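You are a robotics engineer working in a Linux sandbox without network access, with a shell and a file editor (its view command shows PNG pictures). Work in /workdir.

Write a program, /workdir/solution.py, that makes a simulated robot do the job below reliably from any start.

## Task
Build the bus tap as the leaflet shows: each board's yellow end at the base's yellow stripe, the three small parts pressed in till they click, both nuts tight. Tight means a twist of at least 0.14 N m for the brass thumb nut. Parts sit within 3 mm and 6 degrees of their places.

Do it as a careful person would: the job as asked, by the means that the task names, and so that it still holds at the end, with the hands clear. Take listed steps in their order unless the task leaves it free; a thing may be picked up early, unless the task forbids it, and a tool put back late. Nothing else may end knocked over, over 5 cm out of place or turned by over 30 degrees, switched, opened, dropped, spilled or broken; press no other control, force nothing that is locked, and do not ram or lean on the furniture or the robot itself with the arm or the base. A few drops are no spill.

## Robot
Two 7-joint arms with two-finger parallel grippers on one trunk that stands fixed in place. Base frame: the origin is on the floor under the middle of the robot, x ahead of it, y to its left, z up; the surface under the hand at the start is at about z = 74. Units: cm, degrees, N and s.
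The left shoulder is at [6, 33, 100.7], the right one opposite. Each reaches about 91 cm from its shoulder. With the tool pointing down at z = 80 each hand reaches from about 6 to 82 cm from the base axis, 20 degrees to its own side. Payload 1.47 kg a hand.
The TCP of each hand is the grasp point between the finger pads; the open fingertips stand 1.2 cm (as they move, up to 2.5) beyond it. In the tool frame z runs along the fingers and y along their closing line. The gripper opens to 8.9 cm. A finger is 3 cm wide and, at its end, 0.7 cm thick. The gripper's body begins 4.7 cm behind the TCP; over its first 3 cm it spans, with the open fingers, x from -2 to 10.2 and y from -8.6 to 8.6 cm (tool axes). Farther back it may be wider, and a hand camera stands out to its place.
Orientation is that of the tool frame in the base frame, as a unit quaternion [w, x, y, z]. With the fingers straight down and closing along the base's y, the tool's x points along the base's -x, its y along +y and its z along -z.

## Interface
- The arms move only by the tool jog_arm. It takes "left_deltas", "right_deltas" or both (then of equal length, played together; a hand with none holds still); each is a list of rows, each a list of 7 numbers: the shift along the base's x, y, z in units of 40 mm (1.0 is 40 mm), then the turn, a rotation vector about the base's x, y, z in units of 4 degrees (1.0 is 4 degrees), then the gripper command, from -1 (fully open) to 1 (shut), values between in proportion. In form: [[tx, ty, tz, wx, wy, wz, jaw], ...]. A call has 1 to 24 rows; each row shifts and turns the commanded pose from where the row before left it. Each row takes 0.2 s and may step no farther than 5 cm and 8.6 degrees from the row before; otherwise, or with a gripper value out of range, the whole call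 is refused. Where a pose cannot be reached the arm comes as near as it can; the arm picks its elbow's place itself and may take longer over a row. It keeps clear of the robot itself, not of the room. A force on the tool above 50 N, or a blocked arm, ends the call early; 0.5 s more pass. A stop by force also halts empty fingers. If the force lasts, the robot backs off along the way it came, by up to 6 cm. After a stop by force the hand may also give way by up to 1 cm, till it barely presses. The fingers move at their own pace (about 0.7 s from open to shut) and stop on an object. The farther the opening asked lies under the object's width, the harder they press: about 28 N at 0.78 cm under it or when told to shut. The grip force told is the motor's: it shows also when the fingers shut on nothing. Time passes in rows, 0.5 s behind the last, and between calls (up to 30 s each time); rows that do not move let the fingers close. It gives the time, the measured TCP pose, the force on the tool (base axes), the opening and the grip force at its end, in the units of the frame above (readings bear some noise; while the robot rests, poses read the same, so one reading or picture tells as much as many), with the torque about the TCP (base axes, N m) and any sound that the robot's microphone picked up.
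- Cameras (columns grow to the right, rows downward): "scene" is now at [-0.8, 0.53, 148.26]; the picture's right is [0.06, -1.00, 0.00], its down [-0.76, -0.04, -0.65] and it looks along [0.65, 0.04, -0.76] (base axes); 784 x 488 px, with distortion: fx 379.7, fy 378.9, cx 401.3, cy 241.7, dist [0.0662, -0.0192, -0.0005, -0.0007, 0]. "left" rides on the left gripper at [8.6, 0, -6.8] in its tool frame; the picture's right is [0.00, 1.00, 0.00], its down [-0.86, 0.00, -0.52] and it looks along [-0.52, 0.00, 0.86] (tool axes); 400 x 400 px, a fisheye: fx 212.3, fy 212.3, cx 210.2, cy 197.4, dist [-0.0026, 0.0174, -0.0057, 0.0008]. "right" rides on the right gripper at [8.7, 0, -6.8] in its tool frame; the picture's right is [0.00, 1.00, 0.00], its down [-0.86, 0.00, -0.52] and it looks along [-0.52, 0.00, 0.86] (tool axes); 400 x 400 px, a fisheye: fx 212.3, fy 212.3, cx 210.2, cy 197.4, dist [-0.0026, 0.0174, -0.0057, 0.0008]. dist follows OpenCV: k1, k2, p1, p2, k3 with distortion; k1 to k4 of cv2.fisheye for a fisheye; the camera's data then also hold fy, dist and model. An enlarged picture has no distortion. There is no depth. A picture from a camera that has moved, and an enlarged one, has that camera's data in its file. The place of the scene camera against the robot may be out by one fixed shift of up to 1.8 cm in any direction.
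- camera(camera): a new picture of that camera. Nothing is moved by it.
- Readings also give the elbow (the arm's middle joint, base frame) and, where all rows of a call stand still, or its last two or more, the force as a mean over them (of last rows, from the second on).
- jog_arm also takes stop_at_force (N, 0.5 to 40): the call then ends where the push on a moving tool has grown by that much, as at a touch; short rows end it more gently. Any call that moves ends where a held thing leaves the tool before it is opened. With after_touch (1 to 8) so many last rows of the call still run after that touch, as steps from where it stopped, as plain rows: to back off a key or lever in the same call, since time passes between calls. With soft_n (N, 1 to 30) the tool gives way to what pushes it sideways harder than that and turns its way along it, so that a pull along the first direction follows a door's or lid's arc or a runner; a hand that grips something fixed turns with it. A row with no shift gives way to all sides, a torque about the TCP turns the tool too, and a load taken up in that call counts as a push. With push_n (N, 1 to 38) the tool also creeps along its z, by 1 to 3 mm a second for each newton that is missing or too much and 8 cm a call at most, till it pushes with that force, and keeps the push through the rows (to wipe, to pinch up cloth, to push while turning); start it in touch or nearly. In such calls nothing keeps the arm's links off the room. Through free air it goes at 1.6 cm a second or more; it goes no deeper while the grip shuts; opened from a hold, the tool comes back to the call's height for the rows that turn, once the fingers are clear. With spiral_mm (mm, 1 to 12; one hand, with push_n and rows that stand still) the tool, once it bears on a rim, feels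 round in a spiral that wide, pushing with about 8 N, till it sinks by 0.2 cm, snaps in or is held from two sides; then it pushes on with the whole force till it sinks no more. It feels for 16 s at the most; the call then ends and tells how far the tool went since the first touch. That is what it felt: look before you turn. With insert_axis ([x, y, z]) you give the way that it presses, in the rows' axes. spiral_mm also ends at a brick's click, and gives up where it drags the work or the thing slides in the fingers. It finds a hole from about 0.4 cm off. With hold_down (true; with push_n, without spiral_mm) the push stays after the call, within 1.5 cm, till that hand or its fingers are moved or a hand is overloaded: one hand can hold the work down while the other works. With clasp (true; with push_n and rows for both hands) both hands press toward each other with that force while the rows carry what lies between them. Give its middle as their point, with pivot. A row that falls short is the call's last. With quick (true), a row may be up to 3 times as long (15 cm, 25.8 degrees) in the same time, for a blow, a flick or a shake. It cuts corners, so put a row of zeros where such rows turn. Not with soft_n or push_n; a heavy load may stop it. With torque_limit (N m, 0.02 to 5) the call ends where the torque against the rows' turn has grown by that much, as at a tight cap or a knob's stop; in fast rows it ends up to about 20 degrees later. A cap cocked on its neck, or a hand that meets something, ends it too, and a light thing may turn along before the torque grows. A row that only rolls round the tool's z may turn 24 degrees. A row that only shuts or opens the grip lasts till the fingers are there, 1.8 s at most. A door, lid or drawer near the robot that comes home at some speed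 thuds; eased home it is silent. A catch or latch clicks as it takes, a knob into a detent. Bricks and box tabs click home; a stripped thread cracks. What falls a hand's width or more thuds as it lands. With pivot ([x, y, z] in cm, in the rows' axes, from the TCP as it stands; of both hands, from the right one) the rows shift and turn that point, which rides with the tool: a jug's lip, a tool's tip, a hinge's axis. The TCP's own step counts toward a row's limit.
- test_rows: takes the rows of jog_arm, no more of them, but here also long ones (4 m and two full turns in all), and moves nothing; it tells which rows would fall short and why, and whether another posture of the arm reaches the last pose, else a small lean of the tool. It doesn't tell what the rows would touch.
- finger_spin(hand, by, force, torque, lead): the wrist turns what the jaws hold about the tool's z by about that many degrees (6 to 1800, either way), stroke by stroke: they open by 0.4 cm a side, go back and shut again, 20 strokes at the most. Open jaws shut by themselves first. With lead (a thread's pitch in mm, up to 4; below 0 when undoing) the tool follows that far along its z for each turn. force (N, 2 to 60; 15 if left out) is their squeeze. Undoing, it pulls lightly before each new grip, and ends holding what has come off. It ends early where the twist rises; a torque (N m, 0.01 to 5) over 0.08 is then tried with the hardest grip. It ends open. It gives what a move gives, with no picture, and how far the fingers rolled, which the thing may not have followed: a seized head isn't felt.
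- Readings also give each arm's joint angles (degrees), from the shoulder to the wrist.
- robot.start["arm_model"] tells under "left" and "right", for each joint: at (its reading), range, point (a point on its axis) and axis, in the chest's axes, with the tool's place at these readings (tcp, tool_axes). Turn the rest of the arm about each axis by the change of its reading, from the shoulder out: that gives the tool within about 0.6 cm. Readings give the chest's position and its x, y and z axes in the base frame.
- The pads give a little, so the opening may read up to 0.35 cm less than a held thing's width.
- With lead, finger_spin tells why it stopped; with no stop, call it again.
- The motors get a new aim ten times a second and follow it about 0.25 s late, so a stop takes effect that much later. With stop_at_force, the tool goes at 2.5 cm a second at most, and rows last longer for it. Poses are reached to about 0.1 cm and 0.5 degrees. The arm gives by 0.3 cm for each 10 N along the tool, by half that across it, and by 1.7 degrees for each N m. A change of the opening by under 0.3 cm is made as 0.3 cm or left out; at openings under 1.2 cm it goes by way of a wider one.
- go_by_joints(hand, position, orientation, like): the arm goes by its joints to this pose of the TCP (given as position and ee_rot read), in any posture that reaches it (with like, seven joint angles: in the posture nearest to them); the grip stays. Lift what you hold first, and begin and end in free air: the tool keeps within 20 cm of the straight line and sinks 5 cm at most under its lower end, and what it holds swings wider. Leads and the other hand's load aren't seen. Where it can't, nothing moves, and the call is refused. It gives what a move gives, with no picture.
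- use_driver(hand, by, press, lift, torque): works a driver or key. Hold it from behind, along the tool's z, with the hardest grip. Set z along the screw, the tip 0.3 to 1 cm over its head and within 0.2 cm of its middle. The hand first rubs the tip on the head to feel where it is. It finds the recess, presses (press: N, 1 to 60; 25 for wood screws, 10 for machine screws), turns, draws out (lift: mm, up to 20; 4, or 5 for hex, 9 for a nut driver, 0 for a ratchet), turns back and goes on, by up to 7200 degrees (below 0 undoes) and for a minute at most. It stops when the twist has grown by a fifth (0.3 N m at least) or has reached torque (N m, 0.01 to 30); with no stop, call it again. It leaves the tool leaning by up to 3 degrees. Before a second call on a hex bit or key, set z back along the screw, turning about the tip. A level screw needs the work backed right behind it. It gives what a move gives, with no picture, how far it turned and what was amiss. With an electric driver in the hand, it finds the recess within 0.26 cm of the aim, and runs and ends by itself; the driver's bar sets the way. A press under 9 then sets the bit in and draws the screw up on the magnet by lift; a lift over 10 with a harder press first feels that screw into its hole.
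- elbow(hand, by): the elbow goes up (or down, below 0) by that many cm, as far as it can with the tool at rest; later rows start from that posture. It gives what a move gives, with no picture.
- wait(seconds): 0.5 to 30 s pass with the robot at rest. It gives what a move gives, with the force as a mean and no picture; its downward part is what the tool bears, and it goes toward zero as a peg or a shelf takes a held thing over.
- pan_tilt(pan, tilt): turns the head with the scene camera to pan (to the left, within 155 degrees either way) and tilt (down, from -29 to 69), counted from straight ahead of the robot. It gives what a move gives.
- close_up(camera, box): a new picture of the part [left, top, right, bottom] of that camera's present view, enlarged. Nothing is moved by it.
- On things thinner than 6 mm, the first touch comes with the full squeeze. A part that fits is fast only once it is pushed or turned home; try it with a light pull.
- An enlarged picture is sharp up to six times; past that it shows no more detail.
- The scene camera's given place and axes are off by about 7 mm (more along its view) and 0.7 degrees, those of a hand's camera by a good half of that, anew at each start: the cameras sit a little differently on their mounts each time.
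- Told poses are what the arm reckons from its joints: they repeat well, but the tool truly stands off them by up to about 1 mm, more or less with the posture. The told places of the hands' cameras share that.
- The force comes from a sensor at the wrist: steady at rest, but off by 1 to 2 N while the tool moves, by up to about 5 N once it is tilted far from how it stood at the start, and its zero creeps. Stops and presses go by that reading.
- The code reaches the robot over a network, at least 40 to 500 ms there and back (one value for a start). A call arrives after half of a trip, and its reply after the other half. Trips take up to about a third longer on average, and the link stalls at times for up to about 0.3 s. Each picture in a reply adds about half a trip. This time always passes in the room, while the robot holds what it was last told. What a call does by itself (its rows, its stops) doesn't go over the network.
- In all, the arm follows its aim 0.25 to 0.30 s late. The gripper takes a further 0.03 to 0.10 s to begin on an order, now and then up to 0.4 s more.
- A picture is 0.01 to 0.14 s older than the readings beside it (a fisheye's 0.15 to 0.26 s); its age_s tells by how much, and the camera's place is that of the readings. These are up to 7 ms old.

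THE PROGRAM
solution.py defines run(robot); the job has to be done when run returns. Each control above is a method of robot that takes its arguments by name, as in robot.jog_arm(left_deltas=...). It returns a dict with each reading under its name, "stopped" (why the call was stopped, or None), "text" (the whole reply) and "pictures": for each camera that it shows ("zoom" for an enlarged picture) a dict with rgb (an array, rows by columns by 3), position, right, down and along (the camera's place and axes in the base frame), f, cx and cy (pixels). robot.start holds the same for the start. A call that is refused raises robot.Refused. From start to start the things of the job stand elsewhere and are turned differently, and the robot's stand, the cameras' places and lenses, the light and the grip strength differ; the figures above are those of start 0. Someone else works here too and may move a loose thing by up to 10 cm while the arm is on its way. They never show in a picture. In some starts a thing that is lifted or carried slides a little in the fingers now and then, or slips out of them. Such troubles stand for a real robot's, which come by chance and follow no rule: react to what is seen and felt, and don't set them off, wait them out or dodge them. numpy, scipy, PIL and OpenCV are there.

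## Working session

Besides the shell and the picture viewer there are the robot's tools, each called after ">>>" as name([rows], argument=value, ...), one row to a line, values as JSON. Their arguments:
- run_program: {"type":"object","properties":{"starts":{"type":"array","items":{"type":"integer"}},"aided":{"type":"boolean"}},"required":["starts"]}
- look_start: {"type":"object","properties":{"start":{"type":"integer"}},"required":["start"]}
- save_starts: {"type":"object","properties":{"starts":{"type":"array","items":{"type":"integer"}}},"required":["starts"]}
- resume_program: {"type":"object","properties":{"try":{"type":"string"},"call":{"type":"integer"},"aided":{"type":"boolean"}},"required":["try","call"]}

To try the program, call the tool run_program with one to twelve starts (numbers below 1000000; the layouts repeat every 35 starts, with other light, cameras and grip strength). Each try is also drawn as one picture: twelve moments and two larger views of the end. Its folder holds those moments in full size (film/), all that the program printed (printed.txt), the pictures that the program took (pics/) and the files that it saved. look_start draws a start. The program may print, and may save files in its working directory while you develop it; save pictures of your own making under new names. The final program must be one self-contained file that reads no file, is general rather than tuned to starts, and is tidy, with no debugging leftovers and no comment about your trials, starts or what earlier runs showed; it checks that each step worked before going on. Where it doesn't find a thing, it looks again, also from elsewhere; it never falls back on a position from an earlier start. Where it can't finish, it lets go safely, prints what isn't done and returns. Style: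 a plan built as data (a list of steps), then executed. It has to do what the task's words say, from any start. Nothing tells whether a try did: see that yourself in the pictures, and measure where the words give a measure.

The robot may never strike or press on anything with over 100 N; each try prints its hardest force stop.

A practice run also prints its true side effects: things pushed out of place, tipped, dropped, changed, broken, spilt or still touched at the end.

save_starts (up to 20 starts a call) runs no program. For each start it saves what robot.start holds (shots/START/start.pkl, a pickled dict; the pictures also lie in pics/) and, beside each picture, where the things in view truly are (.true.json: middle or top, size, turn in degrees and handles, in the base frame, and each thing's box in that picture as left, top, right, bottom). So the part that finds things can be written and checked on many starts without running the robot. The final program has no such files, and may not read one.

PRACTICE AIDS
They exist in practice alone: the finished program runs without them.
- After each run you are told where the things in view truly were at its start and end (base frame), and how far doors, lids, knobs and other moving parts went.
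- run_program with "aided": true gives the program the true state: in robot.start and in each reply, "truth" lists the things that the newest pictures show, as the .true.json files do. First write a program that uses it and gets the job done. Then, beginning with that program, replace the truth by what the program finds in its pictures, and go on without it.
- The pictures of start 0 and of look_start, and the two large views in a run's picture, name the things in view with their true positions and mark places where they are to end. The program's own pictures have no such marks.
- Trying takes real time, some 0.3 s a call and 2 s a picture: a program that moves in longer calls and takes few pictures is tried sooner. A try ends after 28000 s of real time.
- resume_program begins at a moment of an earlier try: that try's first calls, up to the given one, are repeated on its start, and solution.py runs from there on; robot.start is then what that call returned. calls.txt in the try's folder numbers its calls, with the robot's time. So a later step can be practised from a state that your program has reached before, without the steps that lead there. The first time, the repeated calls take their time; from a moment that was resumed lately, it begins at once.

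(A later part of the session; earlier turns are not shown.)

```bash
cd /workdir; ls runs | tail -8; for s in 0 2 4 17; do echo "#### $s"; grep -n "=====\|!!\|TEST\|opened\|BASE ANEW" runs/030_start$s/log.txt | cut -c1-170; done
```

```text
028_start3
028_start8
028_start9
029_start8
030_start0
030_start17
030_start2
030_start4
#### 0
22:[34 t63 r106] ===== stack black board [0.  0.  0.6] 1
49:[97 t175 r335] ===== plug_in blue module [-1.7   0.    1.88] 1
63:[148 t290 r528] !! follow the blue module slipped out of the fingers clock: 290.3; left_position: [34.01, 48.01, 104.01]; left_ee_rot: [-0.001, -0.26, 0.965, 0.001]; l
64:[148 t290 r528] !! carry_out the blue module slipped out of the fingers
65:[148 t290 r528] ===== plug_in blue module [-1.7   0.    1.88] 2
83:[206 t394 r696] !! follow the blue module slipped out of the fingers clock: 394.3; left_position: [33.99, 48.05, 104.0]; left_ee_rot: [-0.001, -0.257, 0.966, 0.001]; l
84:[206 t394 r696] !! line_up the blue module slipped out of the fingers
85:[206 t394 r696] !! carry_out the blue module slipped out of the fingers
86:[206 t394 r696] ===== plug_in blue module [-1.7   0.    1.88] 3
117:[263 t499 r893]       opened [-0.01  0.    0.  ] [ 3.3 -1.4  2.1] [0.2 0.4 0.3]
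121:[268 t504 r902] ===== plug_in red module [1.7  0.   1.88] 1
142:[310 t594 r1091] ===== stack spacer [-4.3   0.    1.96] 1
169:[374 t708 r1288] ===== stack spacer [4.3  0.   1.96] 1
190:[418 t792 r1438] ===== stack green board [0.   0.   3.16] 1
217:[485 t918 r1644] ===== plug_in purple plug [1.5  0.   4.44] 1
225:[511 t969 r1714] !! follow the purple plug slipped out of the fingers clock: 969.4; left_position: [49.61, 23.1, 87.09]; left_ee_rot: [0.002, 0.868, 0.497, -0.002]; l
226:[511 t969 r1714] !! carry_out the purple plug slipped out of the fingers
227:[511 t969 r1714] ===== plug_in purple plug [1.5  0.   4.44] 2
250:[574 t1086 r1885] !! carry_out the purple plug slipped out of the fingers
251:[574 t1086 r1885] ===== plug_in purple plug [1.5  0.   4.44] 3
288:[653 t1231 r2153] ===== stack spacer [-4.3   0.    4.52] 1
307:[690 t1290 r2283] ===== stack spacer [4.3  0.   4.52] 1
313:[706 t1318 r2325]     TEST right hand would fall short: row 7 (row 7: the arm is stretched; short by 0.2 cm and 4.0 degrees; another posture of the arm reaches the la
314:[707 t1318 r2327]     TEST right hand would fall short: row 8 (row 8: the arm is stretched; short by 0.3 cm and 16.0 degrees; another posture of the arm reaches the l
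315:[708 t1318 r2328]     TEST right hand would fall short: row 8 (row 8: the arm is stretched; short by 0.3 cm and 16.0 degrees; another posture of the arm reaches the l
325:[747 t1398 r2450] !! follow the spacer slipped out of the fingers clock: 1398.1; left_position: [34.08, 47.92, 103.96]; left_ee_rot: [-0.002, -0.257, 0.966, -0.001]; 
326:[747 t1398 r2450] !! line_up the spacer slipped out of the fingers
327:[747 t1398 r2450] !! carry_out the spacer slipped out of the fingers
328:[747 t1398 r2450] ===== stack spacer [4.3  0.   4.52] 2
374:[811 t1507 r2693] ===== stack brown board [0.   0.   5.72] 1
401:[880 t1641 r2936] ===== stack nut [4.3  2.   6.58] 1
407:[898 t1675 r2982] !! pick the nut is no longer where it was
408:[898 t1675 r2982] !! carry_out the nut is no longer where it was
409:[898 t1675 r2982] ===== stack nut [4.3  2.   6.58] 2
462:[971 t1831 r3368] ===== stack nut [-4.3  -2.    6.58] 1
492:[1020 t1953 r3759] ===== tighten nut [4.3  2.   6.58] 1
500:[1039 t2087 r4306] ===== tighten nut [-4.3  -2.    6.58] 1
#### 2
22:[35 t56 r102] ===== stack black board [0.  0.  0.6] 1
45:[78 t120 r249] ===== plug_in blue module [-1.7   0.    1.88] 1
61:[116 t186 r380]       opened [0. 0. 0.] [3.2 2.2 2.1] [ 0.3 -0.4  0.4]
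65:[121 t190 r388] ===== plug_in red module [1.7  0.   1.88] 1
81:[155 t253 r518]       opened [ 0.    0.   -0.02] [4.4 2.1 2.5] [ 0.4 -0.1  0.1]
85:[160 t257 r528] ===== stack spacer [-4.3   0.    1.96] 1
108:[205 t326 r675] ===== stack spacer [4.3  0.   1.96] 1
129:[245 t385 r807] ===== stack green board [0.   0.   3.16] 1
148:[283 t438 r915] ===== plug_in purple plug [1.5  0.   4.44] 1
154:[301 t470 r965] !! pick the purple plug is no longer where it was
155:[301 t470 r965] !! carry_out the purple plug is no longer where it was
156:[301 t470 r965] ===== plug_in purple plug [1.5  0.   4.44] 2
163:[320 t494 r1008]     TEST right hand would fall short: row 7, 8, 9, 10 (row 7: the arm is stretched; short by 0.2 cm and 16.0 degrees; another posture of the arm reac
164:[321 t494 r1010]     TEST right hand would fall short: row 7, 8, 9, 10 (row 7: the arm is stretched; short by 0.2 cm and 16.0 degrees; another posture of the arm reac
165:[322 t494 r1012]     TEST right hand would fall short: row 7, 8, 9, 10 (row 7: the arm is stretched; short by 0.2 cm and 16.0 degrees; another posture of the arm reac
168:[330 t510 r1038]     TEST right hand would fall short: row 5, 6, 8 (row 5: the arm is stretched; short by 0.2 cm and 4.0 degrees; another posture of the arm reaches t
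169:[331 t510 r1038]     TEST right hand would fall short: row 5, 7 (row 5: the arm is stretched; short by 0.2 cm and 8.0 degrees; another posture of the arm reaches the 
170:[332 t510 r1039]     TEST right hand would fall short: row 5, 7 (row 5: the arm is stretched; short by 0.2 cm and 8.0 degrees; another posture of the arm reaches the 
192:[412 t660 r1281] !! follow the purple plug slipped out of the fingers clock: 660.4; left_position: [33.95, 48.0, 104.02]; left_ee_rot: [0.001, -0.26, 0.966, -0.001]; 
193:[412 t660 r1281] !! line_up the purple plug slipped out of the fingers
194:[412 t660 r1281] !! carry_out the purple plug slipped out of the fingers
195:[412 t660 r1281] ===== plug_in purple plug [1.5  0.   4.44] 3
218:[462 t730 r1437] ===== stack spacer [-4.3   0.    4.52] 1
239:[502 t788 r1595] ===== stack spacer [4.3  0.   4.52] 1
262:[543 t846 r1796] ===== stack brown board [0.   0.   5.72] 1
279:[580 t897 r1898] ===== stack nut [4.3  2.   6.58] 1
296:[618 t994 r2176] ===== stack nut [-4.3  -2.    6.58] 1
316:[661 t1099 r2481] !! carry_out the nut is not seated
317:[661 t1099 r2481] ===== stack nut [-4.3  -2.    6.58] 2
327:[684 t1169 r2735] ===== tighten nut [4.3  2.   6.58] 1
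332:[701 t1295 r3221] !! carry_out the nut is not tight
333:[701 t1295 r3221] ===== tighten nut [4.3  2.   6.58] 2
340:[721 t1344 r3346] ===== tighten nut [-4.3  -2.    6.58] 1
#### 4
22:[32 t66 r116] ===== stack black board [0.  0.  0.6] 1
43:[70 t134 r272] ===== plug_in blue module [-1.7   0.    1.88] 1
62:[110 t210 r437] ===== plug_in red module [1.7  0.   1.88] 1
69:[133 t255 r509] !! pick the red module slipped out of the fingers
70:[133 t255 r509] !! carry_out the red module slipped out of the fingers
71:[133 t255 r509] ===== plug_in red module [1.7  0.   1.88] 2
82:[166 t315 r608] !! pick the fingers did not get hold of the red module
83:[166 t315 r608] !! carry_out the fingers did not get hold of the red module
84:[166 t315 r608] ===== plug_in red module [1.7  0.   1.88] 3
110:[235 t449 r862]       opened [0.01 0.   0.  ] [5.4 3.5 3. ] [ 0.  -0.2 -1. ]
114:[240 t454 r874] ===== stack spacer [-4.3   0.    1.96] 1
135:[284 t532 r1023] ===== stack spacer [4.3  0.   1.96] 1
158:[326 t608 r1185] ===== stack green board [0.   0.   3.16] 1
177:[363 t676 r1326] ===== plug_in purple plug [1.5  0.   4.44] 1
208:[449 t846 r1625] ===== stack spacer [-4.3   0.    4.52] 1
229:[491 t920 r1812] ===== stack spacer [4.3  0.   4.52] 1
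249:[533 t995 r1993] ===== stack brown board [0.   0.   5.72] 1
266:[570 t1059 r2117] ===== stack nut [4.3  2.   6.58] 1
285:[613 t1176 r2446] ===== stack nut [-4.3  -2.    6.58] 1
305:[651 t1276 r2811] ===== tighten nut [4.3  2.   6.58] 1
313:[672 t1416 r3386] ===== tighten nut [-4.3  -2.    6.58] 1
#### 17
22:[34 t59 r107] ===== stack black board [0.  0.  0.6] 1
49:[104 t174 r351] ===== plug_in blue module [-1.7   0.    1.88] 1
67:[140 t246 r525]       opened [-0.01 -0.01  0.  ] [4.7 1.1 2.3] [ 0.2  0.3 -0.3]
71:[145 t250 r535] ===== plug_in red module [1.7  0.   1.88] 1
89:[182 t321 r709]       opened [-0.28 -0.01 -0.2 ] [ 3.4 -0.2  2.3] [ 0.4  0.2 -0.2]
93:[187 t325 r718] ===== stack spacer [-4.3   0.    1.96] 1
126:[273 t473 r1002] ===== stack spacer [4.3  0.   1.96] 1
147:[315 t540 r1141] ===== stack green board [0.   0.   3.16] 1
172:[376 t635 r1327] ===== plug_in purple plug [1.5  0.   4.44] 1
203:[465 t794 r1621] ===== stack spacer [-4.3   0.    4.52] 1
224:[505 t851 r1758] ===== stack spacer [4.3  0.   4.52] 1
233:[520 t868 r1796]     TEST right hand would fall short: row 9, 10 (row 9: the arm is stretched; short by 0.2 cm and 16.0 degrees; another posture of the arm reaches th
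234:[521 t868 r1797]     TEST right hand would fall short: row 9, 10 (row 9: the arm is stretched; short by 0.2 cm and 16.0 degrees; another posture of the arm reaches th
235:[522 t868 r1798]     TEST right hand would fall short: row 6, 7, 9 (row 6: the arm is stretched; short by 0.2 cm and 8.0 degrees; another posture of the arm reaches t
258:[578 t964 r2010] ===== stack brown board [0.   0.   5.72] 1
275:[616 t1020 r2127] ===== stack nut [4.3  2.   6.58] 1
294:[655 t1128 r2448] ===== stack nut [-4.3  -2.    6.58] 1
299:[667 t1149 r2488]     TEST right hand would fall short: row 2, 3, 4, 5, 6, 7, 8, 9, 10, 11, 12, 13, 14, 15, 16 (row 2: the arm is stretched; short by 0.3 cm and 16.0 
300:[668 t1149 r2490]     TEST right hand would fall short: row 2, 3, 4, 5, 6, 7, 8, 9, 10, 11, 12, 13, 14, 15, 16 (row 2: the arm is stretched; short by 0.3 cm and 16.0 
301:[669 t1149 r2491]     TEST right hand would fall short: row 2, 3, 4, 5, 6, 7, 8, 9, 10, 11, 12, 13, 14, 15, 16 (row 2: the arm is stretched; short by 0.3 cm and 16.0 
320:[718 t1276 r2863] ===== tighten nut [4.3  2.   6.58] 1
328:[739 t1420 r3488] ===== tighten nut [-4.3  -2.    6.58] 1
333:[755 t1551 r3880] !! carry_out the nut is not tight
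334:[755 t1551 r3880] ===== tighten nut [-4.3  -2.    6.58] 2
```

```bash
cd /workdir; cat src/c_parts.py src/g_grips.py
```

```text
# ---------------------------------------------------------------- the kit

PLATE, STANDOFF, BOARD, SPACER = 1.0, 0.6, 0.16, 2.4      # thicknesses and heights
POST_X, POST_Y = 4.3, 2.0
TALL_POST, SHORT_POST = 7.0, 6.4
NUT_PITCH = 0.8                                           # mm
POSTS = list(itertools.product((-POST_X, POST_X), (-POST_Y, POST_Y)))
MODULE_X, PURPLE_X = 1.7, 1.5                             # the sockets' places along their boards
SOCKET_TOP = 0.98                                         # over a board's underside

# The lettering on a module reads from its long nose to its short one.
LETTERING = {
    "red": """......###..##.##..#.###..###.......
              ......##....#.#...#.##..#..##......
              ......#.#...###...#..####...#......
              ......#.#...###...#.#.####.##......
              ......##.....#....#..##..###.......""",
    "blue": """........###......#....#....#.......
               ......#######...###...##...#.......
               ......##...##..####...###..#.......
               ......##.......####...###..#.......
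               ......##.......##.##..######.......
               ......##......######..#..###.......
               ......##...##.#######.#..###.......
               .......#####..##...##.#...##.......
               ........###........................""",
}


def base_shape():
    """The origin lies on the plate, between the posts; the yellow stripe is at -x."""
    shape = Shape(0.25)
    shape.solid(oblong(-7.45, 7.45, -4.45, 4.45), -PLATE, 0)
    shape.mark(oblong(-7.33, 7.33, -4.34, 4.34), 0)
    shape.mark(oblong(-7.31, -5.78, -3.99, 3.99), 0)
    for x, y in POSTS:
        top, taper, tip = (TALL_POST, 0.1, 0.154) if x * y > 0 else (SHORT_POST, 0.4, 0.09)
        shape.prism(ring(x, y, 0.517, 6, 30), 0, STANDOFF)
        shape.prism(ring(x, y, 0.238, 16), STANDOFF, top - taper, top=False, foot=False)
        shape.mark(ring(x, y, tip, 8), top)
    shape.paint("yellow", [-6.9, -6.2], np.linspace(-3.6, 3.6, 10), [0], Z)
    shape.paint("grey", np.linspace(-3, 6.8, 6), np.linspace(-3, 3.9, 5), [0], Z)
    return shape


def board_shape(colour):
    """The origin lies on the underside, between the holes; the yellow end is at -x."""
    shape = Shape(0.2)
    shape.prism(oblong(-5.62, 5.0, -2.8, 2.8), 0, BOARD)
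    shape.edge([-4.97, -2.8, BOARD], [-4.97, 2.8, BOARD], Z, Z)
    for x, y in POSTS:
        shape.mark(ring(x, y, 0.315, 12), BOARD)
    shape.paint("yellow", [-5.3], np.linspace(-2.5, 2.5, 12), [BOARD], Z)
    shape.paint(colour, [-4.6, -3.6, 3.7, 4.6], [-1.2, -0.4, 0.4, 1.2], [BOARD], Z)
    shape.paint(colour, np.linspace(-3, 3, 6), [-2.55, 2.55], [BOARD], Z)
    if colour == "dark":
        for x in (-MODULE_X, MODULE_X):
            shape.prism(oblong(x - 1.505, x + 1.385, -0.64, 0.64), BOARD, SOCKET_TOP, foot=False)
            shape.mark(oblong(x - 1.365, x + 0.065, -0.5, 0.5), SOCKET_TOP)
            shape.mark(oblong(x + 0.385, x + 1.245, -0.5, 0.5), SOCKET_TOP)
            shape.paint("white", x + np.linspace(-1.3, 1.3, 4), [-0.55, 0.55], [SOCKET_TOP], Z)
    elif colour == "green":
        shape.prism(oblong(0.43, 2.55, -0.64, 0.64), BOARD, SOCKET_TOP)
        shape.mark(oblong(0.57, 2.41, -0.5, 0.5), SOCKET_TOP)
        shape.paint("dark", np.linspace(0.6, 2.4, 4), [-0.45, 0.45], [SOCKET_TOP], Z)
    else:
        shape.prism(oblong(-1.48, 1.48, -0.56, 0.56), BOARD, 1.5)
        for x in (-1, 0, 1):
            shape.mark(ring(x, 0, 0.26, 8), 1.5)
        shape.paint("green", np.linspace(-1.3, 1.3, 6), [-0.4, 0.4], [1.5], Z)
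    return shape


def plug_shape(colour, length, width, noses):
    shape = Shape(length / 22)
    low, high = [-length / 2, -width / 2, -0.3], [length / 2, width / 2, 1.0]
    shape.prism(oblong(low[0], high[0], low[1], high[1]), -0.3, 1.0, rounding=0.08)
    shape.paint_box(colour, low, high)
    for x0, x1 in noses:
        shape.prism(oblong(x0, x1, -0.36, 0.36), -1.0, -0.3, top=False, rounding=0.03)
        shape.paint_box("dark", [x0, -0.36, -1.0], [x1, 0.36, -0.3], 2)
    return shape


def spacer_shape():
    shape = Shape(0.15)
    top = SPACER / 2
    for y in (-POST_Y, POST_Y):
        shape.prism(ring(0, y, 0.59), -top, top)
        for side in (-1, 1):
            shape.mark(ring(0, y, 0.428, 12), side * top, side)
            shape.paint("dark", [-0.1, 0.1], [y - 0.1, y + 0.1], [side * top], side * Z)
    shape.prism(oblong(-0.47, 0.47, -1.55, 1.55), -top, top, rounding=0.05)
    edges = shape.edges
    shape.edges = edges[(abs(abs(edges[:, 1]) - 1.5) > 0.11) | (abs(edges[:, 0]) > 0.38)]
    shape.paint_box("white", [-0.47, -1.4, -top], [0.47, 1.4, top], 4)
    return shape


def nut_shape():
    shape = Shape(0.15)
    shape.prism(ring(0, 0, 1.03), -0.7, 0.7)
    for side in (-1, 1):
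        shape.mark(ring(0, 0, 0.28, 12), 0.7 * side, side)
        shape.paint("brass", [-0.55, 0.55], [-0.55, 0, 0.55], [0.7 * side], side * Z)
        shape.paint("dark", [-0.06, 0.06], [-0.06, 0.06], [0.7 * side], side * Z)
    for x, y in ring(0, 0, 1.03, 8):
        shape.paint("brass", [x], [y], [0.3], unit([x, y, 0]))
    return shape


@dataclass(eq=False)
class Kind:
    """A kind of part."""
    name: str
    shape: Shape
    colour: str                      # what it is noticed by
    holds: tuple = ()                # (closing axis, low corner, high corner); it is fitted by the first
    rests: tuple = (Z,)              # which of its axes may point up when it lies about
    twins: tuple = (np.eye(4),)      # turns that leave it the same
    ledge: float = 0.0               # how high over its underside the fingertips have to stay
    round: bool = False              # whether its turn about its own z is of no account

    def __post_init__(self):
        self.size = np.ptp(self.shape.corners, axis=0).max()

    def height(self, up):
        """How high its origin is when it rests with that axis up."""
        return -(self.shape.corners @ up).min()

    def resting(self, level, step, ups=None):
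        """Its poses when it rests at that level, turned in steps of so many degrees."""
        poses = []
        for up in ups or self.rests:
            alike = sum(np.allclose(apply(twin, up), up) for twin in self.twins)
            poses += [shift(z=level + self.height(up)) @ turn(Z, yaw) @ swing(up, Z)
                      for yaw in np.arange(0, 360 / alike, step)]
        return poses

    def tidied(self, pose):
        """Of the poses that look the same, the one with a resting axis most nearly up; and that axis."""
        if self.round:
            pose = pose @ turn(Z, np.degrees(np.arctan2(pose[2, 1], pose[2, 0])))
        return max(((pose @ twin, up) for twin in self.twins for up in self.rests),
                   key=lambda pair: pair[0][2, :3] @ pair[1])


def board_kind(name, colour, noticed_by, x0, x1, half_width, top):
    block = [x0, -half_width, BOARD], [x1, half_width, top]
    return Kind(name, board_shape(colour), noticed_by, ((Y, *block), (X, *block)), ledge=BOARD + 0.05)


def plug_kind(name, colour, length, width, noses, twins=(np.eye(4),)):
    low, high = [-length / 2, -width / 2, -0.3], [length / 2, width / 2, 1.0]
    return Kind(name, plug_shape(colour, length, width, noses), colour,
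                ((Y, low, high), (X, low, high), (Z, [*low[:2], -1.0], high)), (Z, Y, -Y, X, -X, -Z), twins)


MODULE_NOSES = ((-1.16, -0.1), (0.56, 1.11))

BASE = Kind("base", base_shape(), "yellow")
BLACK = board_kind("black board", "dark", "yellow", -3.21, 3.09, 0.64, SOCKET_TOP)
GREEN = board_kind("green board", "green", "green", 0.43, 2.55, 0.64, SOCKET_TOP)
BROWN = board_kind("brown board", "brown", "green", -1.48, 1.48, 0.56, 1.5)
BOARDS = BLACK, GREEN, BROWN
BLUE = plug_kind("blue module", "blue", 2.8, 2.0, MODULE_NOSES)
RED = plug_kind("red module", "red", 2.8, 2.0, MODULE_NOSES)
PURPLE = plug_kind("purple plug", "purple", 2.0, 1.3, ((-0.72, 0.72),), (np.eye(4), turn(Z, 180)))
BAR = Kind("spacer", spacer_shape(), "white",
           ((Y, [-0.5, -2.59, -0.5], [0.5, 2.59, 1.2]), (X, [-0.48, -1.5, -0.9], [0.48, 1.5, 1.2])),
           (Z, X), (np.eye(4), *(turn(axis, 180) for axis in (X, Y, Z))))
NUT = Kind("nut", nut_shape(), "brass", ((Y, [-0.9, -1.03, -0.7], [0.9, 1.03, 0.7]),), (Z, X),
           tuple(turn(Z, yaw) @ turn(X, flip) for flip in (0, 180) for yaw in range(0, 360, 30)), round=True)


# ---------------------------------------------------------------- grips

TIP_CLEARANCE = 0.15


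@dataclass
class Grip:
    """The tool's pose in a part's frame, the part's width there, and how wide the fingers open for it."""
    pose: np.ndarray
    width: float
    opening: float
    cost: float


def grips(kind, holds, ups, tilts):
    """Grips, tilted about their closing axes, that keep the pads off the table with each of the axes up."""
    found = []
    for (axis, low, high), tilt, side in itertools.product(holds, tilts, (1, -1)):
        along = apply(turn(axis, tilt), -ups[0])
        across = np.cross(side * axis, along)
        if any(abs(axis @ up) > 0.5 or along @ up > -0.4 for up in ups):
            continue
        centre, extent = (np.array(high) + low) / 2, np.array(high) - low
        tips = []
        for offset in np.linspace(-0.9, 0.9, 7):
            tip = centre + offset * across
            room = [0.4 + (tip @ up + kind.height(up) - kind.ledge - TIP_CLEARANCE - 0.4 - 1.1 * abs(across @ up))
                    / -(along @ up) for up in ups]
            depth = min(abs(along) @ extent / 2 - 0.2, *room)
            tips.append((min(depth, 0.5) - 0.25 * abs(offset), depth, tip))
        quality, depth, tip = max(tips, key=lambda option: option[0])
        width = extent @ axis
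        for (back, play) in itertools.product((0, 0.3, 0.6), (1.2, 0.7)):
            if depth - back > -0.15:
                place = tip + (depth - back - fingertip(width)) * along
                found.append(Grip(frame(np.column_stack([across, side * axis, along]), place), width, width + play,
                                  0.5 - quality + 2 * back + (1.2 - play) + (abs(tilt) / 40 if len(ups) == 1 else 0)))
    return found


def ways_round(kind, pose, up):
    """The poses that are the same as this one and keep that axis up."""
    return [pose @ twin for twin in kind.twins if np.allclose(apply(twin, up), up)]


@dataclass
class Transfer:
    """A hand takes a part, lying at start, with a grip and brings it to the end."""
    cost: float
    hand: Hand
    grip: Grip
    start: np.ndarray
    end: np.ndarray
    final: bool = False


class Planner:
    """Chooses how a part gets to its place: at once, or by way of a free spot, where it may be turned over."""

    def __init__(self, space, hands, kind):
        self.space, self.hands, self.kind = space, hands, kind
        self.fitting = grips(kind, kind.holds[:1], [Z], [0])

    def effort(self, hand, grip, pose, at_work=False):
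        tool = pose @ grip.pose
        if self.space.blocks(tool @ shift(z=-5), grip.opening, at_work):
            return np.inf
        return self.space.effort(hand, tool, grip.opening, at_work) + abs(tool[1, 3] - 33 * hand.sign) / 60

    def transfer(self, choices, starts, ends, final=False):
        """The best transfer with one of these grips from one of the starts to one of the ends (cost, pose)."""
        best_ends = {}

        def rest(hand, grip, start):
            cost = self.effort(hand, grip, start)
            key = hand.side, id(grip)
            if cost < np.inf and key not in best_ends:
                best_ends[key] = cheapest(ends, lambda end: self.effort(hand, grip, end, final))
            return cost + best_ends[key][0] if best_ends.get(key) else np.inf

        options = [(grip.cost, hand, grip, start) for grip in choices for hand in self.hands for start in starts]
        best = cheapest(options, rest)
        return best and Transfer(*best, best_ends[best[1].side, id(best[2])][1], final)

    def spots(self, count):
        """The roomiest places on the near side of the table, and how much their room falls short."""
        places = np.array(list(itertools.product(range(36, 54, 3), range(-39, 40, 3))), float)
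        costs = 2 * ramp(under(self.space.room, places), 13, 3) + abs(abs(places[:, 1]) - 20) / 60
        chosen = []
        for index in np.argsort(costs):
            if len(chosen) < count and all(np.linalg.norm(places[index] - other) > 10 for _, other in chosen):
                chosen.append((costs[index], places[index]))
        return chosen

    def lying(self, up, place, yaw):
        return shift(*place, self.space.table + self.kind.height(up)) @ turn(Z, yaw) @ swing(up, Z)

    def staged(self, up, spots, next_grips):
        """The poses, with that axis up at the spots, from which one of the next grips can take the part."""
        ends = []
        for cost, place in spots:
            for yaw in range(0, 360, 45):
                pose = self.lying(up, place, yaw)
                best = cheapest([(grip.cost, hand, grip) for grip in next_grips[::6] for hand in self.hands],
                                lambda hand, grip: self.effort(hand, grip, pose))
                if best:
                    ends.append((cost + best[0], pose))
        return ends

    def turning(self, up):
        """For a part with that axis up: the next axis to have up, and the grips that bring it there."""
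        if up[2] > 0.5:
            return Z, self.fitting
        next_up = Z if up[2] > -0.5 else Y
        return next_up, grips(self.kind, self.kind.holds, [up, next_up], (-60, -55, -35, -30, 30, 35, 55, 60))

    def plan(self, pose, goals, moved):
        """The next transfer of a part that has to get from the pose to one of the goals; None if there is none."""
        pose, up = self.kind.tidied(pose)
        starts, (next_up, choices) = ways_round(self.kind, pose, up), self.turning(up)
        if up[2] > 0.5:
            onward = self.transfer(choices, starts, [(0, goal) for goal in goals], final=True)
        elif moved or (under(self.space.room, pose[:3, 3]) > 5 and pose[0, 3] < 56):
            spots = [(0, pose[:2, 3]), *self.spots(2)]
            onward = self.transfer(choices, starts, self.staged(next_up, spots, self.turning(next_up)[1]))
        else:
            onward = None
        if onward and (moved or onward.cost < 5):
            return onward
        carrying = grips(self.kind, self.kind.holds, [up], (0, -15, 15, -30, 30, -45, 45))
        aside = self.transfer(carrying, starts, self.staged(up, self.spots(3), choices))
        return onward if not aside or (onward and onward.cost < aside.cost + 1) else aside

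    def in_place(self, pose):
        """The best hand, grip and tool pose for working on a part of the assembly."""
        grip = self.fitting[0]
        best = cheapest([(0, hand, way_round) for hand in self.hands for way_round in ways_round(self.kind, pose, Z)],
                        lambda hand, way_round: self.effort(hand, grip, way_round, at_work=True))
        if not best:
            raise Trouble(f"no hand can reach the {self.kind.name}")
        return best[1], grip, best[2] @ grip.pose

    def refuge(self, hand):
        """A pose at a free spot in which the hand can leave the part that it holds."""
        grip, pose = Grip(inverse(hand.load.pose), hand.width, hand.width + 0.8, 0), hand.pose @ hand.load.pose
        up = max(self.kind.rests, key=lambda axis: pose[2, :3] @ axis)
        ends = [(cost, self.lying(up, place, yaw)) for cost, place in self.spots(5) for yaw in range(0, 360, 45)]
        best = cheapest(ends, lambda end: self.effort(hand, grip, end))
        return best[1] if best else frame(pose[:3, :3], self.lying(up, self.spots(1)[0][1], 0)[:3, 3])
```

```bash
cd /workdir; sed -n '49,121p' runs/030_start0/log.txt | cut -c1-260
```

```text
[97 t175 r335] ===== plug_in blue module [-1.7   0.    1.88] 1
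[103 t190 r360]   recognise blue module [103] scene 0.87 [0.81 1.  ] 0.00 [ 80.11 -12.19  75.27]/[-17.2  89.5 -49.4]   TRUE d[-0.7  -0.1   0.33] yaw32.0 tilt90
[106 t197 r372]   recognise blue module [106]  0.84 [0.79 0.95] 0.00 [ 79.64 -12.38  75.3 ]/[164.3 -89.7  48. ]   TRUE d[-0.23  0.08  0.3 ] yaw32.0 tilt90
[110 t204 r385]   recognise blue module [106, 110]  0.77 [0.58 0.97] 0.00 [ 79.63 -12.4   75.54]/[ -9.   89.8 -41.6]   TRUE d[-0.22  0.11  0.06] yaw32.0 tilt90
[110 t204 r387]   plan right stage cost 2.50 w2.0 o3.2 gc0.75 [ 79.16 -12.7   77.09] yaw33 tilt30 -> [ 41.61 -14.61  76.87] yaw-45 tilt30 1.7s
[117 t226 r416]    merit pick 117 0.83 [0.76 0.98] [ 79.57 -12.36  75.54]/[ -9.6  89.8 -41.8]   TRUE d[-0.16  0.07  0.06] yaw32.0 tilt90
[123 t236 r432]   picked 2.0 offset [0.02 0.   0.08] [ 41.  62. -42.  73.  72.  40. 122.]
[129 t256 r473]      jog_arm right {'stop_at_force': 3} [41.61, -14.61, 76.97] F [-0.3, -0.1, 0.1] T [0.02, -0.02, 0.02] w 2.0 stopped in row 9 (right hand): the force on the tool changed by as much as was asked; the   
[134 t263 r485]   recognise blue module [134]  0.89 [0.84 0.98] 0.00 [ 42.09 -15.01  75.27]/[-39.2  89.6   5.7]   TRUE d[-0.18  0.1   0.13] yaw-45.0 tilt90
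[137 t269 r494]   recognise blue module [134, 137]  0.77 [0.6  0.91] 0.35 [ 42.04 -15.    75.38]/[-154.8   89.2 -109.4]   TRUE d[-0.14  0.09  0.02] yaw-45.0 tilt90
[137 t269 r495]   plan right stage cost 1.39 w2.0 o3.2 gc0.07 [ 43.18 -16.13  76.93] yaw134 tilt30 -> [ 42.04 -13.45  76.53] yaw90 tilt60 0.7s
[142 t280 r510]    merit pick 142 0.74 [0.62 0.66] [ 42.14 -15.11  75.38]/[-154.5   89.2 -110.9]   TRUE d[-0.23  0.21  0.02] yaw-45.0 tilt90
[146 t287 r520]   picked 2.0 offset [-0.    0.    0.07] [ 47.  22. -36. 124.  41.  65.  28.]
[148 t290 r528]      jog_arm right {} [42.11, -13.49, 88.14] F [-0.3, -0.1, 0.2] T [0.01, -0.03, -0.01] w 0.0 stopped in row 14 (right hand): the held thing left the tool; the commanded pose is now th thud 
[148 t290 r528] !! follow the blue module slipped out of the fingers clock: 290.3; left_position: [34.01, 48.01, 104.01]; left_ee_rot: [-0.001, -0.26, 0.965, 0.001]; left_contact_force: [-0.4, 0.0, 0.4]; left_wrist_torque: [-0.02, -0.06, -0.01]; left_width: 2.
[148 t290 r528] !! carry_out the blue module slipped out of the fingers
[148 t290 r528] ===== plug_in blue module [-1.7   0.    1.88] 2
[158 t308 r556]   track 158 far [-0.04  0.04] 0.08 [0.92 1.  ] board [0.02 0.05] 0.18   TRUE d[-0.06  0.07  0.1 ] yaw165.0 tilt1
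[159 t308 r558]    merit seating 159 0.30 [0.43 0.  ] [-1.65  0.01  1.91]/[ 0.7 -0.3 -2.6]   TRUE d[-12.67 -22.51  -1.57] yaw-74.0 tilt90
[159 t308 r558]   seating inf
[162 t312 r564]   from hand [53.59  8.83 75.81] []
[163 t312 r567]   recognise blue module [163] scene 0.79 [0.77 0.92] 0.00 [ 42.83 -14.3   74.86]/[-85.1  89.9 -10.6]   TRUE d[-0.32  0.19  0.54] yaw-74.0 tilt90
[168 t321 r581]   recognise blue module [168]  0.95 [0.93 1.  ] 0.00 [ 42.66 -14.23  75.27]/[-38.5  89.6  35.9]   TRUE d[-0.15  0.12  0.13] yaw-74.0 tilt90
[171 t327 r590]   recognise blue module [168, 171]  0.82 [0.66 0.95] 0.00 [ 42.63 -14.2   75.44]/[-68.1  89.6   6.4]   TRUE d[-0.13  0.09 -0.04] yaw-74.0 tilt90
[171 t327 r591]   plan right stage cost 1.37 w2.0 o3.2 gc0.07 [ 43.05 -15.72  77.  ] yaw105 tilt30 -> [ 42.63 -12.65  76.53] yaw90 tilt60 0.7s
[176 t339 r607]    merit pick 176 0.59 [0.49 0.55] [ 42.67 -14.49  75.44]/[-69.1  89.6   7.6]   TRUE d[-0.17  0.38 -0.04] yaw-74.0 tilt90
[180 t345 r616]   picked 2.0 offset [-0.    0.   -0.01] [ 39.  10. -26. 139.  52.  45.  48.]
[184 t357 r639]      jog_arm right {'stop_at_force': 3} [42.61, -12.64, 76.96] F [-0.2, -0.5, 0.4] T [-0.03, -0.03, 0.0] w 2.0 stopped in row 6 (right hand): the force on the tool changed by as much as was asked; the   
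[189 t365 r652]   recognise blue module [189]  1.08 [1.  0.9] 0.55 [ 42.66 -14.22  74.85]/[-90.4   0.    0. ]   TRUE d[-0.06  0.02  0.16] yaw-90.0 tilt0
[192 t370 r661]   recognise blue module [189, 192]  1.02 [0.74 0.86] 0.79 [ 42.64 -14.3   74.89]/[-90.5  -0.2  -0.8]   TRUE d[-0.04  0.1   0.12] yaw-90.0 tilt0
[192 t370 r661]   plan right FINAL cost 1.11 w2.0 o3.2 gc0.05 [ 42.67 -14.29  77.29] yaw-90 tilt1 -> [55.19  8.41 79.35] yaw165 tilt1 0.0s
[197 t380 r674]    merit pick 197 0.97 [0.84 0.94] [ 42.7  -14.32  74.89]/[-90.6  -0.2  -0.8]   TRUE d[-0.1   0.12  0.12] yaw-90.0 tilt0
[204 t391 r689]   picked 2.0 offset [-0.02  0.   -0.01] [ 38.   7. -11. 140.   3.  34. -65.]
[206 t394 r696]      jog_arm right {} [50.67, 0.32, 87.77] F [-0.2, 0.0, -0.1] T [-0.02, -0.03, 0.0] w 0.0 stopped in row 13 (right hand): the held thing left the tool; the commanded pose is now th thud 
[206 t394 r696] !! follow the blue module slipped out of the fingers clock: 394.3; left_position: [33.99, 48.05, 104.0]; left_ee_rot: [-0.001, -0.257, 0.966, 0.001]; left_contact_force: [0.1, 0.4, 0.4]; left_wrist_torque: [-0.08, 0.03, -0.01]; left_width: 2.12
[206 t394 r696] !! line_up the blue module slipped out of the fingers
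[206 t394 r696] !! carry_out the blue module slipped out of the fingers
[206 t394 r696] ===== plug_in blue module [-1.7   0.    1.88] 3
[214 t407 r716]   track 214 far [-0.02  0.03] -0.01 [0.92 1.  ] board [0.02 0.05] 0.15   TRUE d[-0.07  0.1   0.1 ] yaw165.0 tilt1
[215 t407 r718]    merit seating 215 0.29 [0.41 0.  ] [-1.63  0.01  1.98]/[ 0.4 -0.3 -2.8]   TRUE d[ -6.06 -11.18  -2.04] yaw-142.0 tilt0
[215 t407 r718]   seating inf
[218 t411 r723]   recognise blue module [218]  0.97 [0.93 1.  ] 0.11 [49.29 -2.77 76.03]/[-140.7   -0.9   10.4]   TRUE d[-0.19 -0.02 -1.02] yaw-142.0 tilt0
[218 t411 r724]   recognise blue module [218]  0.97 [0.92 1.  ] 0.10 [49.33 -2.61 76.79]/[-140.7   -1.1   10.3]   TRUE d[-0.23 -0.18 -1.78] yaw-142.0 tilt0
[218 t411 r724]   recognise blue module [218]  0.81 [0.87 0.67] 0.00 [49.13 -1.73 78.37]/[-98.7  69.9 -47.4]   TRUE d[-0.02 -1.08 -3.36] yaw-142.0 tilt0
[218 t411 r725]   recognise blue module [218]  0.79 [0.92 0.5 ] -0.01 [49.2  -1.79 79.19]/[-140.9   -2.    10.6]   TRUE d[-0.1  -1.01 -4.18] yaw-142.0 tilt0
[218 t411 r725]   recognise blue module [218]  0.66 [0.66 0.66] 0.00 [49.06 -1.12 82.38]/[-142.7  -15.6  -75. ]   TRUE d[ 0.04 -1.69 -7.38] yaw-142.0 tilt0
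[218 t411 r725]   from hand [53.6   8.79 75.81] ['[49.29 -2.77 76.03]/[-140.7   -0.9   10.4]', '[49.33 -2.61 76.79]/[-140.7   -1.1   10.3]']
[221 t416 r733]   recognise blue module [221]  0.72 [0.93 0.89] 0.54 [49.1  -2.78 74.81]/[-142.2    0.1   -0.8]   TRUE d[ 0.   -0.02  0.2 ] yaw-142.0 tilt0
[225 t425 r748]   recognise blue module [221, 225]  0.58 [0.57 0.8 ] 0.93 [49.09 -2.85 75.  ]/[-142.2   -0.1    0.3]   TRUE d[0.01 0.05 0.01] yaw-142.0 tilt0
[228 t429 r754]   recognise blue module [228]  0.54 [0.69 0.88] 0.35 [49.26 -2.61 75.81]/[-140.7    9.     5.1]   TRUE d[-0.16 -0.19 -0.8 ] yaw-142.0 tilt0
[231 t434 r762]   recognise blue module [228, 231]  0.50 [0.67 0.87] 0.89 [49.14 -2.83 75.03]/[-141.9   -0.3    0.3]   TRUE d[-0.04  0.03 -0.02] yaw-142.0 tilt0
[232 t434 r765]   recognise blue module [232] scene 0.95 [0.92 0.76] 0.51 [49.55 -2.9  74.47]/[-142.2   -0.     0.2]   TRUE d[-0.45  0.1   0.54] yaw-142.0 tilt0
[235 t439 r770]   recognise blue module [235]  1.06 [0.98 0.89] 0.53 [49.02 -2.82 74.75]/[-142.3   -0.3    0.4]   TRUE d[0.08 0.02 0.26] yaw-142.0 tilt0
[238 t445 r780]   recognise blue module [235, 238]  0.88 [0.66 0.81] 0.97 [49.08 -2.87 75.01]/[-142.3   -0.4    0. ]   TRUE d[0.02 0.07 0.  ] yaw-142.0 tilt0
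[238 t445 r780]   plan left FINAL cost 1.06 w2.0 o3.2 gc0.05 [49.09 -2.85 77.41] yaw-142 tilt0 -> [55.2   8.38 79.35] yaw165 tilt1 0.0s
[243 t454 r792]    merit pick 243 0.74 [0.54 0.84] [49.06 -2.83 75.01]/[-142.5   -0.4    0. ]   TRUE d[0.04 0.03 0.  ] yaw-142.0 tilt0
[250 t465 r806]   picked 2.0 offset [-0.    0.    0.05] [ 68.  34. -32. 105.  25.  48.  61.]
[253 t468 r815]   track 253 far [ 0.09 -0.11] -0.16 [0.88 1.  ]   TRUE d[-0.01 -0.03  0.1 ] yaw165.0 tilt1
[255 t473 r827]   load 255 moved [0.04 0.05 0.04] [0.  0.2 0. ] [0.39 0.64]   TRUE d[0.09 0.01 0.06] yaw166.0 tilt2
[255 t473 r827]   track 255  [0.02 0.02] -0.01 [0.78 1.  ] board [0.06 0.05] 0.17   TRUE d[ 0.01 -0.02  0.1 ] yaw165.0 tilt1
[258 t478 r835]   lined up: off [ 0.01 -0.1   0.01] [ 0.1 -0.2  0.3] [ 53.  30. -29. 109.  20.  46.  -1.]
[259 t481 r842]      jog_arm left {'push_n': 7} [55.15, 8.57, 79.98] F [-1.8, 1.4, 7.5] T [0.0, 0.12, -0.03] w 2.0   
[259 t481 r842]       off press [-0.12 -0.08  0.54] [ 0.  -0.2 -0.2]
[260 t493 r877]      jog_arm left {'push_n': 24, 'spiral_mm': 4} [54.13, 8.2, 79.8] F [6.7, -2.7, 6.3] T [-0.14, -0.2, 0.02] w 2.0   
[260 t493 r877]       off seek [0.78 0.53 0.37] [ 0.7  0.7 -0.1]
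[261 t496 r886]      jog_arm left {'push_n': 24} [54.23, 8.11, 79.42] F [-1.3, 0.9, 23.2] T [-0.05, -0.12, 0.01] w 2.0  snap 
[261 t496 r886]       off press [ 0.66  0.59 -0.01] [-0.2 -0.8  0. ]
[262 t497 r890]      jog_arm left {'push_n': 1} [53.87, 8.33, 79.44] F [3.3, -1.4, 2.1] T [-0.11, -0.18, -0.02] w 2.0   
[263 t499 r893]       opened [-0.01  0.    0.  ] [ 3.3 -1.4  2.1] [0.2 0.4 0.3]
[267 t504 r901]   track 267 far [1.15 0.51] 0.04 [0.83 1.  ] board [0.04 0.04] -0.06   TRUE d[ 0.16 -0.01  0.1 ] yaw165.0 tilt1
[268 t504 r902]    merit seating 268 1.04 [0.97 0.92] [-1.65  0.06  1.8 ]/[ 0.3 -0.3  0.7]   TRUE d[ 0.06 -0.03  0.14] yaw165.0 tilt0
[268 t504 r902]   seating 0
[268 t504 r902] ===== plug_in red module [1.7  0.   1.88] 1
```

```bash
cd /workdir; cat src/f_table.py
```

```text
# ---------------------------------------------------------------- what stands on the table

CELL, CORNER, CELLS = 0.25, np.array([15.0, -70.0]), (380, 580)
GRID = CORNER + CELL * np.moveaxis(np.indices(CELLS), 0, -1)
WORK_AREA = oblong(30, 98, -48, 54)
LOW_CLUTTER, BATTERY_HEIGHT, LEAFLET_HEIGHT = 2.6, 8.0, 27.0


def disc(radius):
    return cv2.getStructuringElement(cv2.MORPH_ELLIPSE, (2 * int(radius) + 1,) * 2)


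def under(heights, points):
    """A height map's values under the points."""
    cells = np.clip(np.rint((points[..., :2] - CORNER) / CELL).astype(int), 0, np.array(CELLS) - 1)
    return heights[cells[..., 0], cells[..., 1]]


def from_above(view, mask, z, outside=0):
    """A picture's mask as it falls on the grid at the height z."""
    plane = inverse(view.pose)[:3] @ [[0, CELL, CORNER[0]], [CELL, 0, CORNER[1]], [0, 0, z], [0, 0, 1]]
    lens = np.array([[view.focal, 0, view.centre[0]], [0, view.focal, view.centre[1]], [0, 0, 1]])
    flat = cv2.warpPerspective(mask.astype(np.uint8), lens @ plane, CELLS[::-1], borderValue=outside,
                               flags=cv2.INTER_NEAREST | cv2.WARP_INVERSE_MAP)
    return flat > 0


def hull(view, mask, table):
    """For each cell, how high a thing could stand there that stays within the mask."""
    standing, heights = from_above(view, mask, table + 0.3), np.zeros(CELLS, np.float32)
    for level in np.arange(0.3, BATTERY_HEIGHT, 0.4):
        standing &= from_above(view, mask, table + level, outside=1)
        heights[standing] = level + 0.3
    return heights


class Head:
    """The head camera, whose errors are learnt from places that the hand cameras measured."""

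    def __init__(self, robot):
        self.robot, self.correction, self.white, self.landmarks = robot, np.eye(4), None, []
        robot.pan_tilt(pan=0, tilt=52)
        self.picture = robot.camera(camera="scene")["pictures"]["scene"]
        self.told = told_pose(self.picture)

    def look(self, outline, z):
        """An enlarged picture of a stretch of the table."""
        local = apply(inverse(self.told @ self.correction), np.c_[outline, np.full(len(outline), z)])
        pixels = [self.picture["cx"], self.picture["cy"]] + self.picture["f"] * local[:, :2] / local[:, 2:]
        pixels = np.clip(pixels, 0, self.picture["rgb"].shape[1::-1])
        box = [int(edge) for edge in (*pixels.min(0), *pixels.max(0))]
        picture = self.robot.close_up(camera="scene", box=box)["pictures"]["zoom"]
        lens = picture["f"], (picture["cx"], picture["cy"]), told_pose(picture), self.correction
        if self.white is None:
            sheets = leaflets(View(picture["rgb"], *lens), z)
            self.white = np.percentile(picture["rgb"][sheets], 75, axis=0) if sheets.any() else np.ones(3)
        return View(whitened(picture["rgb"], self.white), *lens)

    def learn(self, view, seemed, measured):
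        """Take in that what seemed to lie at one place in the view lies at another."""
        if angle_between(seemed - view.eye, measured - view.eye) > 2.5:
            return
        self.landmarks.append((unit(apply(inverse(view.pose), seemed)), measured))
        rays, places = map(np.array, zip(*self.landmarks))

        def errors(step):
            misses = unit(apply(inverse(self.told @ nudge(step)), places)) - rays
            misses[-1] *= 2
            return np.r_[misses.ravel() / 0.003, step / np.repeat([0.012, 1.2], 3)]

        self.correction = nudge(optimize.least_squares(errors, np.zeros(6), loss="soft_l1", x_scale="jac").x)


def leaflets(view, table):
    """Which pixels show the big white sheets that stand at the back."""
    saturation, value, scale = view.hsv[..., 1], view.hsv[..., 2], view.scale([65, 0, table])
    pale = saturation < 0.2
    white = pale & (value > 0.78 * np.percentile(value[pale], 90))
    white = cv2.morphologyEx(white.astype(np.uint8), cv2.MORPH_CLOSE, disc(2))
    white = ndimage.binary_fill_holes(np.pad(white, ((1, 0), (1, 1)), constant_values=1))[1:, 1:-1]
    wide = np.ones((int(4 * scale), int(7 * scale)), np.uint8)
    sheets, _ = ndimage.label(cv2.morphologyEx(white.astype(np.uint8), cv2.MORPH_OPEN, wide))
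    return np.isin(sheets, sheets[0][sheets[0] > 0])


def candidates(kind, view, table, barred):
    """Poses at which the kind may lie, outside the barred pixels; the likeliest come first."""
    tint, clutter = view.tint(kind.colour).copy(), view.clutter()
    scale = view.scale(view.on_level(view.size / 2, table))
    if kind.colour == "white":
        tint -= cv2.morphologyEx(tint, cv2.MORPH_OPEN, disc(1.6 * scale))
    tint = cv2.GaussianBlur(tint * ~barred, (0, 0), 0.5 * scale)
    peaks = np.argwhere((tint == cv2.dilate(tint, disc(1.5 * scale))) & (tint > 0.08))
    places = view.on_level(peaks[np.argsort(-tint[tuple(peaks.T)]), ::-1], table + 1.2)
    places = places[((places[:, :2] > WORK_AREA[0] - 4) & (places[:, :2] < WORK_AREA[2] + 4)).all(1)]
    anchor = kind.shape.spots[kind.shape.colours == kind.colour, :3].mean(0)
    resting, found = kind.resting(table, 15 if kind.size > 4 else 30), []
    for place in places[:45]:
        poses = [shift(*(place - apply(pose, anchor))[:2]) @ pose for pose in resting]
        score, pose = search(kind.shape, poses, [view], 1.0 + 0.15 * kind.size)[0]
        own, near, far = (view.silhouette(kind.shape, pose, margin) for margin in (0, 0.5, 1.2))
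        alone = (clutter & own).sum() / max(own.sum(), 1) - (clutter & far & ~near).sum() / max((far & ~near).sum(), 1)
        found.append((score + alone / max(kind.size, 3), pose))
    kept = []
    for _, pose in sorted(found, key=lambda result: -result[0]):
        if all(gap(pose, other)[0] > 0.4 * kind.size for other in kept):
            kept.append(pose)
    return kept


class Space:
    """What is in the hands' way, as height maps made from a picture of the whole work area."""

    def __init__(self, view, table, shunned, work=None, wanted=None):
        """Shunned tool poses led to trouble; work is the assembly; wanted are the pixels of a part to be taken."""
        self.table, self.cruise, self.shunned = table, table + 10.5, shunned
        clutter, sheets, scale = view.clutter(), leaflets(view, table), view.scale([65, 0, table])
        behind = np.cumsum(np.cumsum(from_above(view, sheets, table), 0) > 0, 0) * CELL
        leaning = np.minimum(2.0 * behind + (behind > 0), LEAFLET_HEIGHT).astype(np.float32)
        leaning = np.maximum(leaning, cv2.dilate(leaning * (leaning > 6), np.ones((1, 9), np.uint8)))
        teal = cv2.morphologyEx((view.tint("teal") > 0.3).astype(np.uint8), cv2.MORPH_OPEN, disc(0.3 * scale))
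        teal = cv2.morphologyEx(teal, cv2.MORPH_CLOSE, disc(0.5 * scale))
        batteries = np.mean([from_above(view, teal, table + level) for level in np.linspace(2.2, 5.8, 10)], 0) > 0.55
        self.fixed = table + np.maximum(leaning, np.float32(BATTERY_HEIGHT) * batteries)
        self.solid = self.fixed.copy()
        if work is not None:
            clutter &= ~view.silhouette(work, np.eye(4), 0)
            near = np.linalg.norm(GRID - work.corners.mean(0)[:2], axis=2) < 10
            self.solid[near] = np.maximum(self.solid[near], work.tops(GRID[near]))
        self.loose = hull(view, clutter & ~sheets & (True if wanted is None else ~wanted), table)
        self.maps = {at_work: (cv2.dilate(heights, disc(1)), cv2.dilate(heights, disc(3)) + 0.5)
                     for at_work, heights in ((True, self.fixed), (False, self.solid))}
        taken = (self.loose > 0) | (self.solid > table)
        self.room = cv2.distanceTransform((~taken).astype(np.uint8), cv2.DIST_L2, 5) * CELL

    def blocks(self, pose, width, at_work=False):
        """Whether the gripper would hit the table, a leaflet, a battery or (unless at work) the assembly."""
        points, bulky = gripper_points(round(width, 1))
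        points, (close, wide) = apply(pose, points), self.maps[at_work]
        return (points[:, 2] < np.where(bulky, under(wide, points), under(close, points) - 0.1)).any()

    def effort(self, hand, pose, width, at_work=False):
        """How awkward and how risky a pose is for a hand; infinite where it won't do."""
        if self.blocks(pose, width, at_work):
            return np.inf
        angles = hand.posture_at(pose)
        if angles is None:
            return np.inf
        skin = hand.arm.skin(angles)
        lifted, miss = hand.arm.follow(angles, [shift(z=np.clip(self.cruise + 4 - pose[2, 3], 0, 9)) @ pose])
        if miss > 0.15 or (skin[:, 2] < under(self.maps[False][1], skin)).any():
            return np.inf
        points = apply(pose, gripper_points(round(width, 1))[0])
        height, loose = points[:, 2] - self.table, under(self.loose, points)
        risk = 0.06 * (height < np.minimum(loose, LOW_CLUTTER)).sum() + 0.01 * (height < loose).sum()
        risk += 2.5 * sum(np.hypot(*(inverse(pose) @ other)[:2, 3]) < 1.5 and gap(pose, other)[1] < 20
                          for other in self.shunned)
        return max(hand.arm.strain(angles), hand.arm.strain(lifted)) + risk

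    def lifted(self, hand, pose):
        """The pose, raised till gripper and load pass over the assembly and the batteries."""
        points = gripper_points(hand.width)[0]
        if hand.load:
            points = np.vstack([points, apply(hand.load.pose, hand.load.kind.shape.corners)])
        return shift(z=max(0, self.cruise - apply(pose, points)[:, 2].min())) @ pose

    def travel(self, hand, goal):
        """Rise, cross over, and come down to the goal, as far as the height of free air; False if it can't."""
        ends = [self.lifted(hand, pose) for pose in (hand.pose, goal)]
        tilt = max(angle_between(pose[:3, 2], -Z) for pose in ends)
        if tilt > 27 or any(self.blocks(pose, hand.width) for pose in hand.route(ends)[::2]):
            upright = [turned_in_place(swing(pose[:3, 2], -Z), pose) for pose in ends]
            ends[1:1] = [self.lifted(hand, shift(min(0, 58 - pose[0, 3])) @ pose) for pose in upright]
        route = next(filter(hand.reaches, (hand.route(ends, limit) for limit in (180, 140, 220))), None)
        if route:
            hand.follow(route)
        return bool(route)

    def viewpoint(self, hands, point, distance, slant, unlike=None):
        """The best hand and pose to look at a point from this distance, at about that slant."""
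        options = []
        for hand, yaw, pitch in itertools.product(hands, range(0, 360, 30), (-30, -10, 12, 35)):
            pose = hand.facing(point, distance, turn(Z, yaw) @ DOWN @ turn(Y, pitch))
            sight = apply(pose, hand.lens[:3, 3]) - point
            cost = (abs(angle_between(sight, Z) - slant) / 15 + gap(hand.pose, pose)[1] / 400
                    + abs(point[1] - 33 * hand.sign) / 40 + (0 if hand.away else 0.2))
            if unlike is not None:
                cost += 3 * ramp(angle_between(sight, unlike.eye - point), 40, 15)
            options.append((cost, hand, self.lifted(hand, pose)))
        return cheapest(options, lambda hand, pose: self.effort(hand, pose, hand.width))


def cheapest(options, more):
    """Of options (cost, ...), the best once more(...) is added to its cost; None if none will do."""
    best = None
    for cost, *option in sorted(options, key=lambda option: option[0]):
        if best and cost >= best[0]:
            break
        cost += more(*option)
        if cost < (best[0] if best else np.inf):
            best = (cost, *option)
    return best
```

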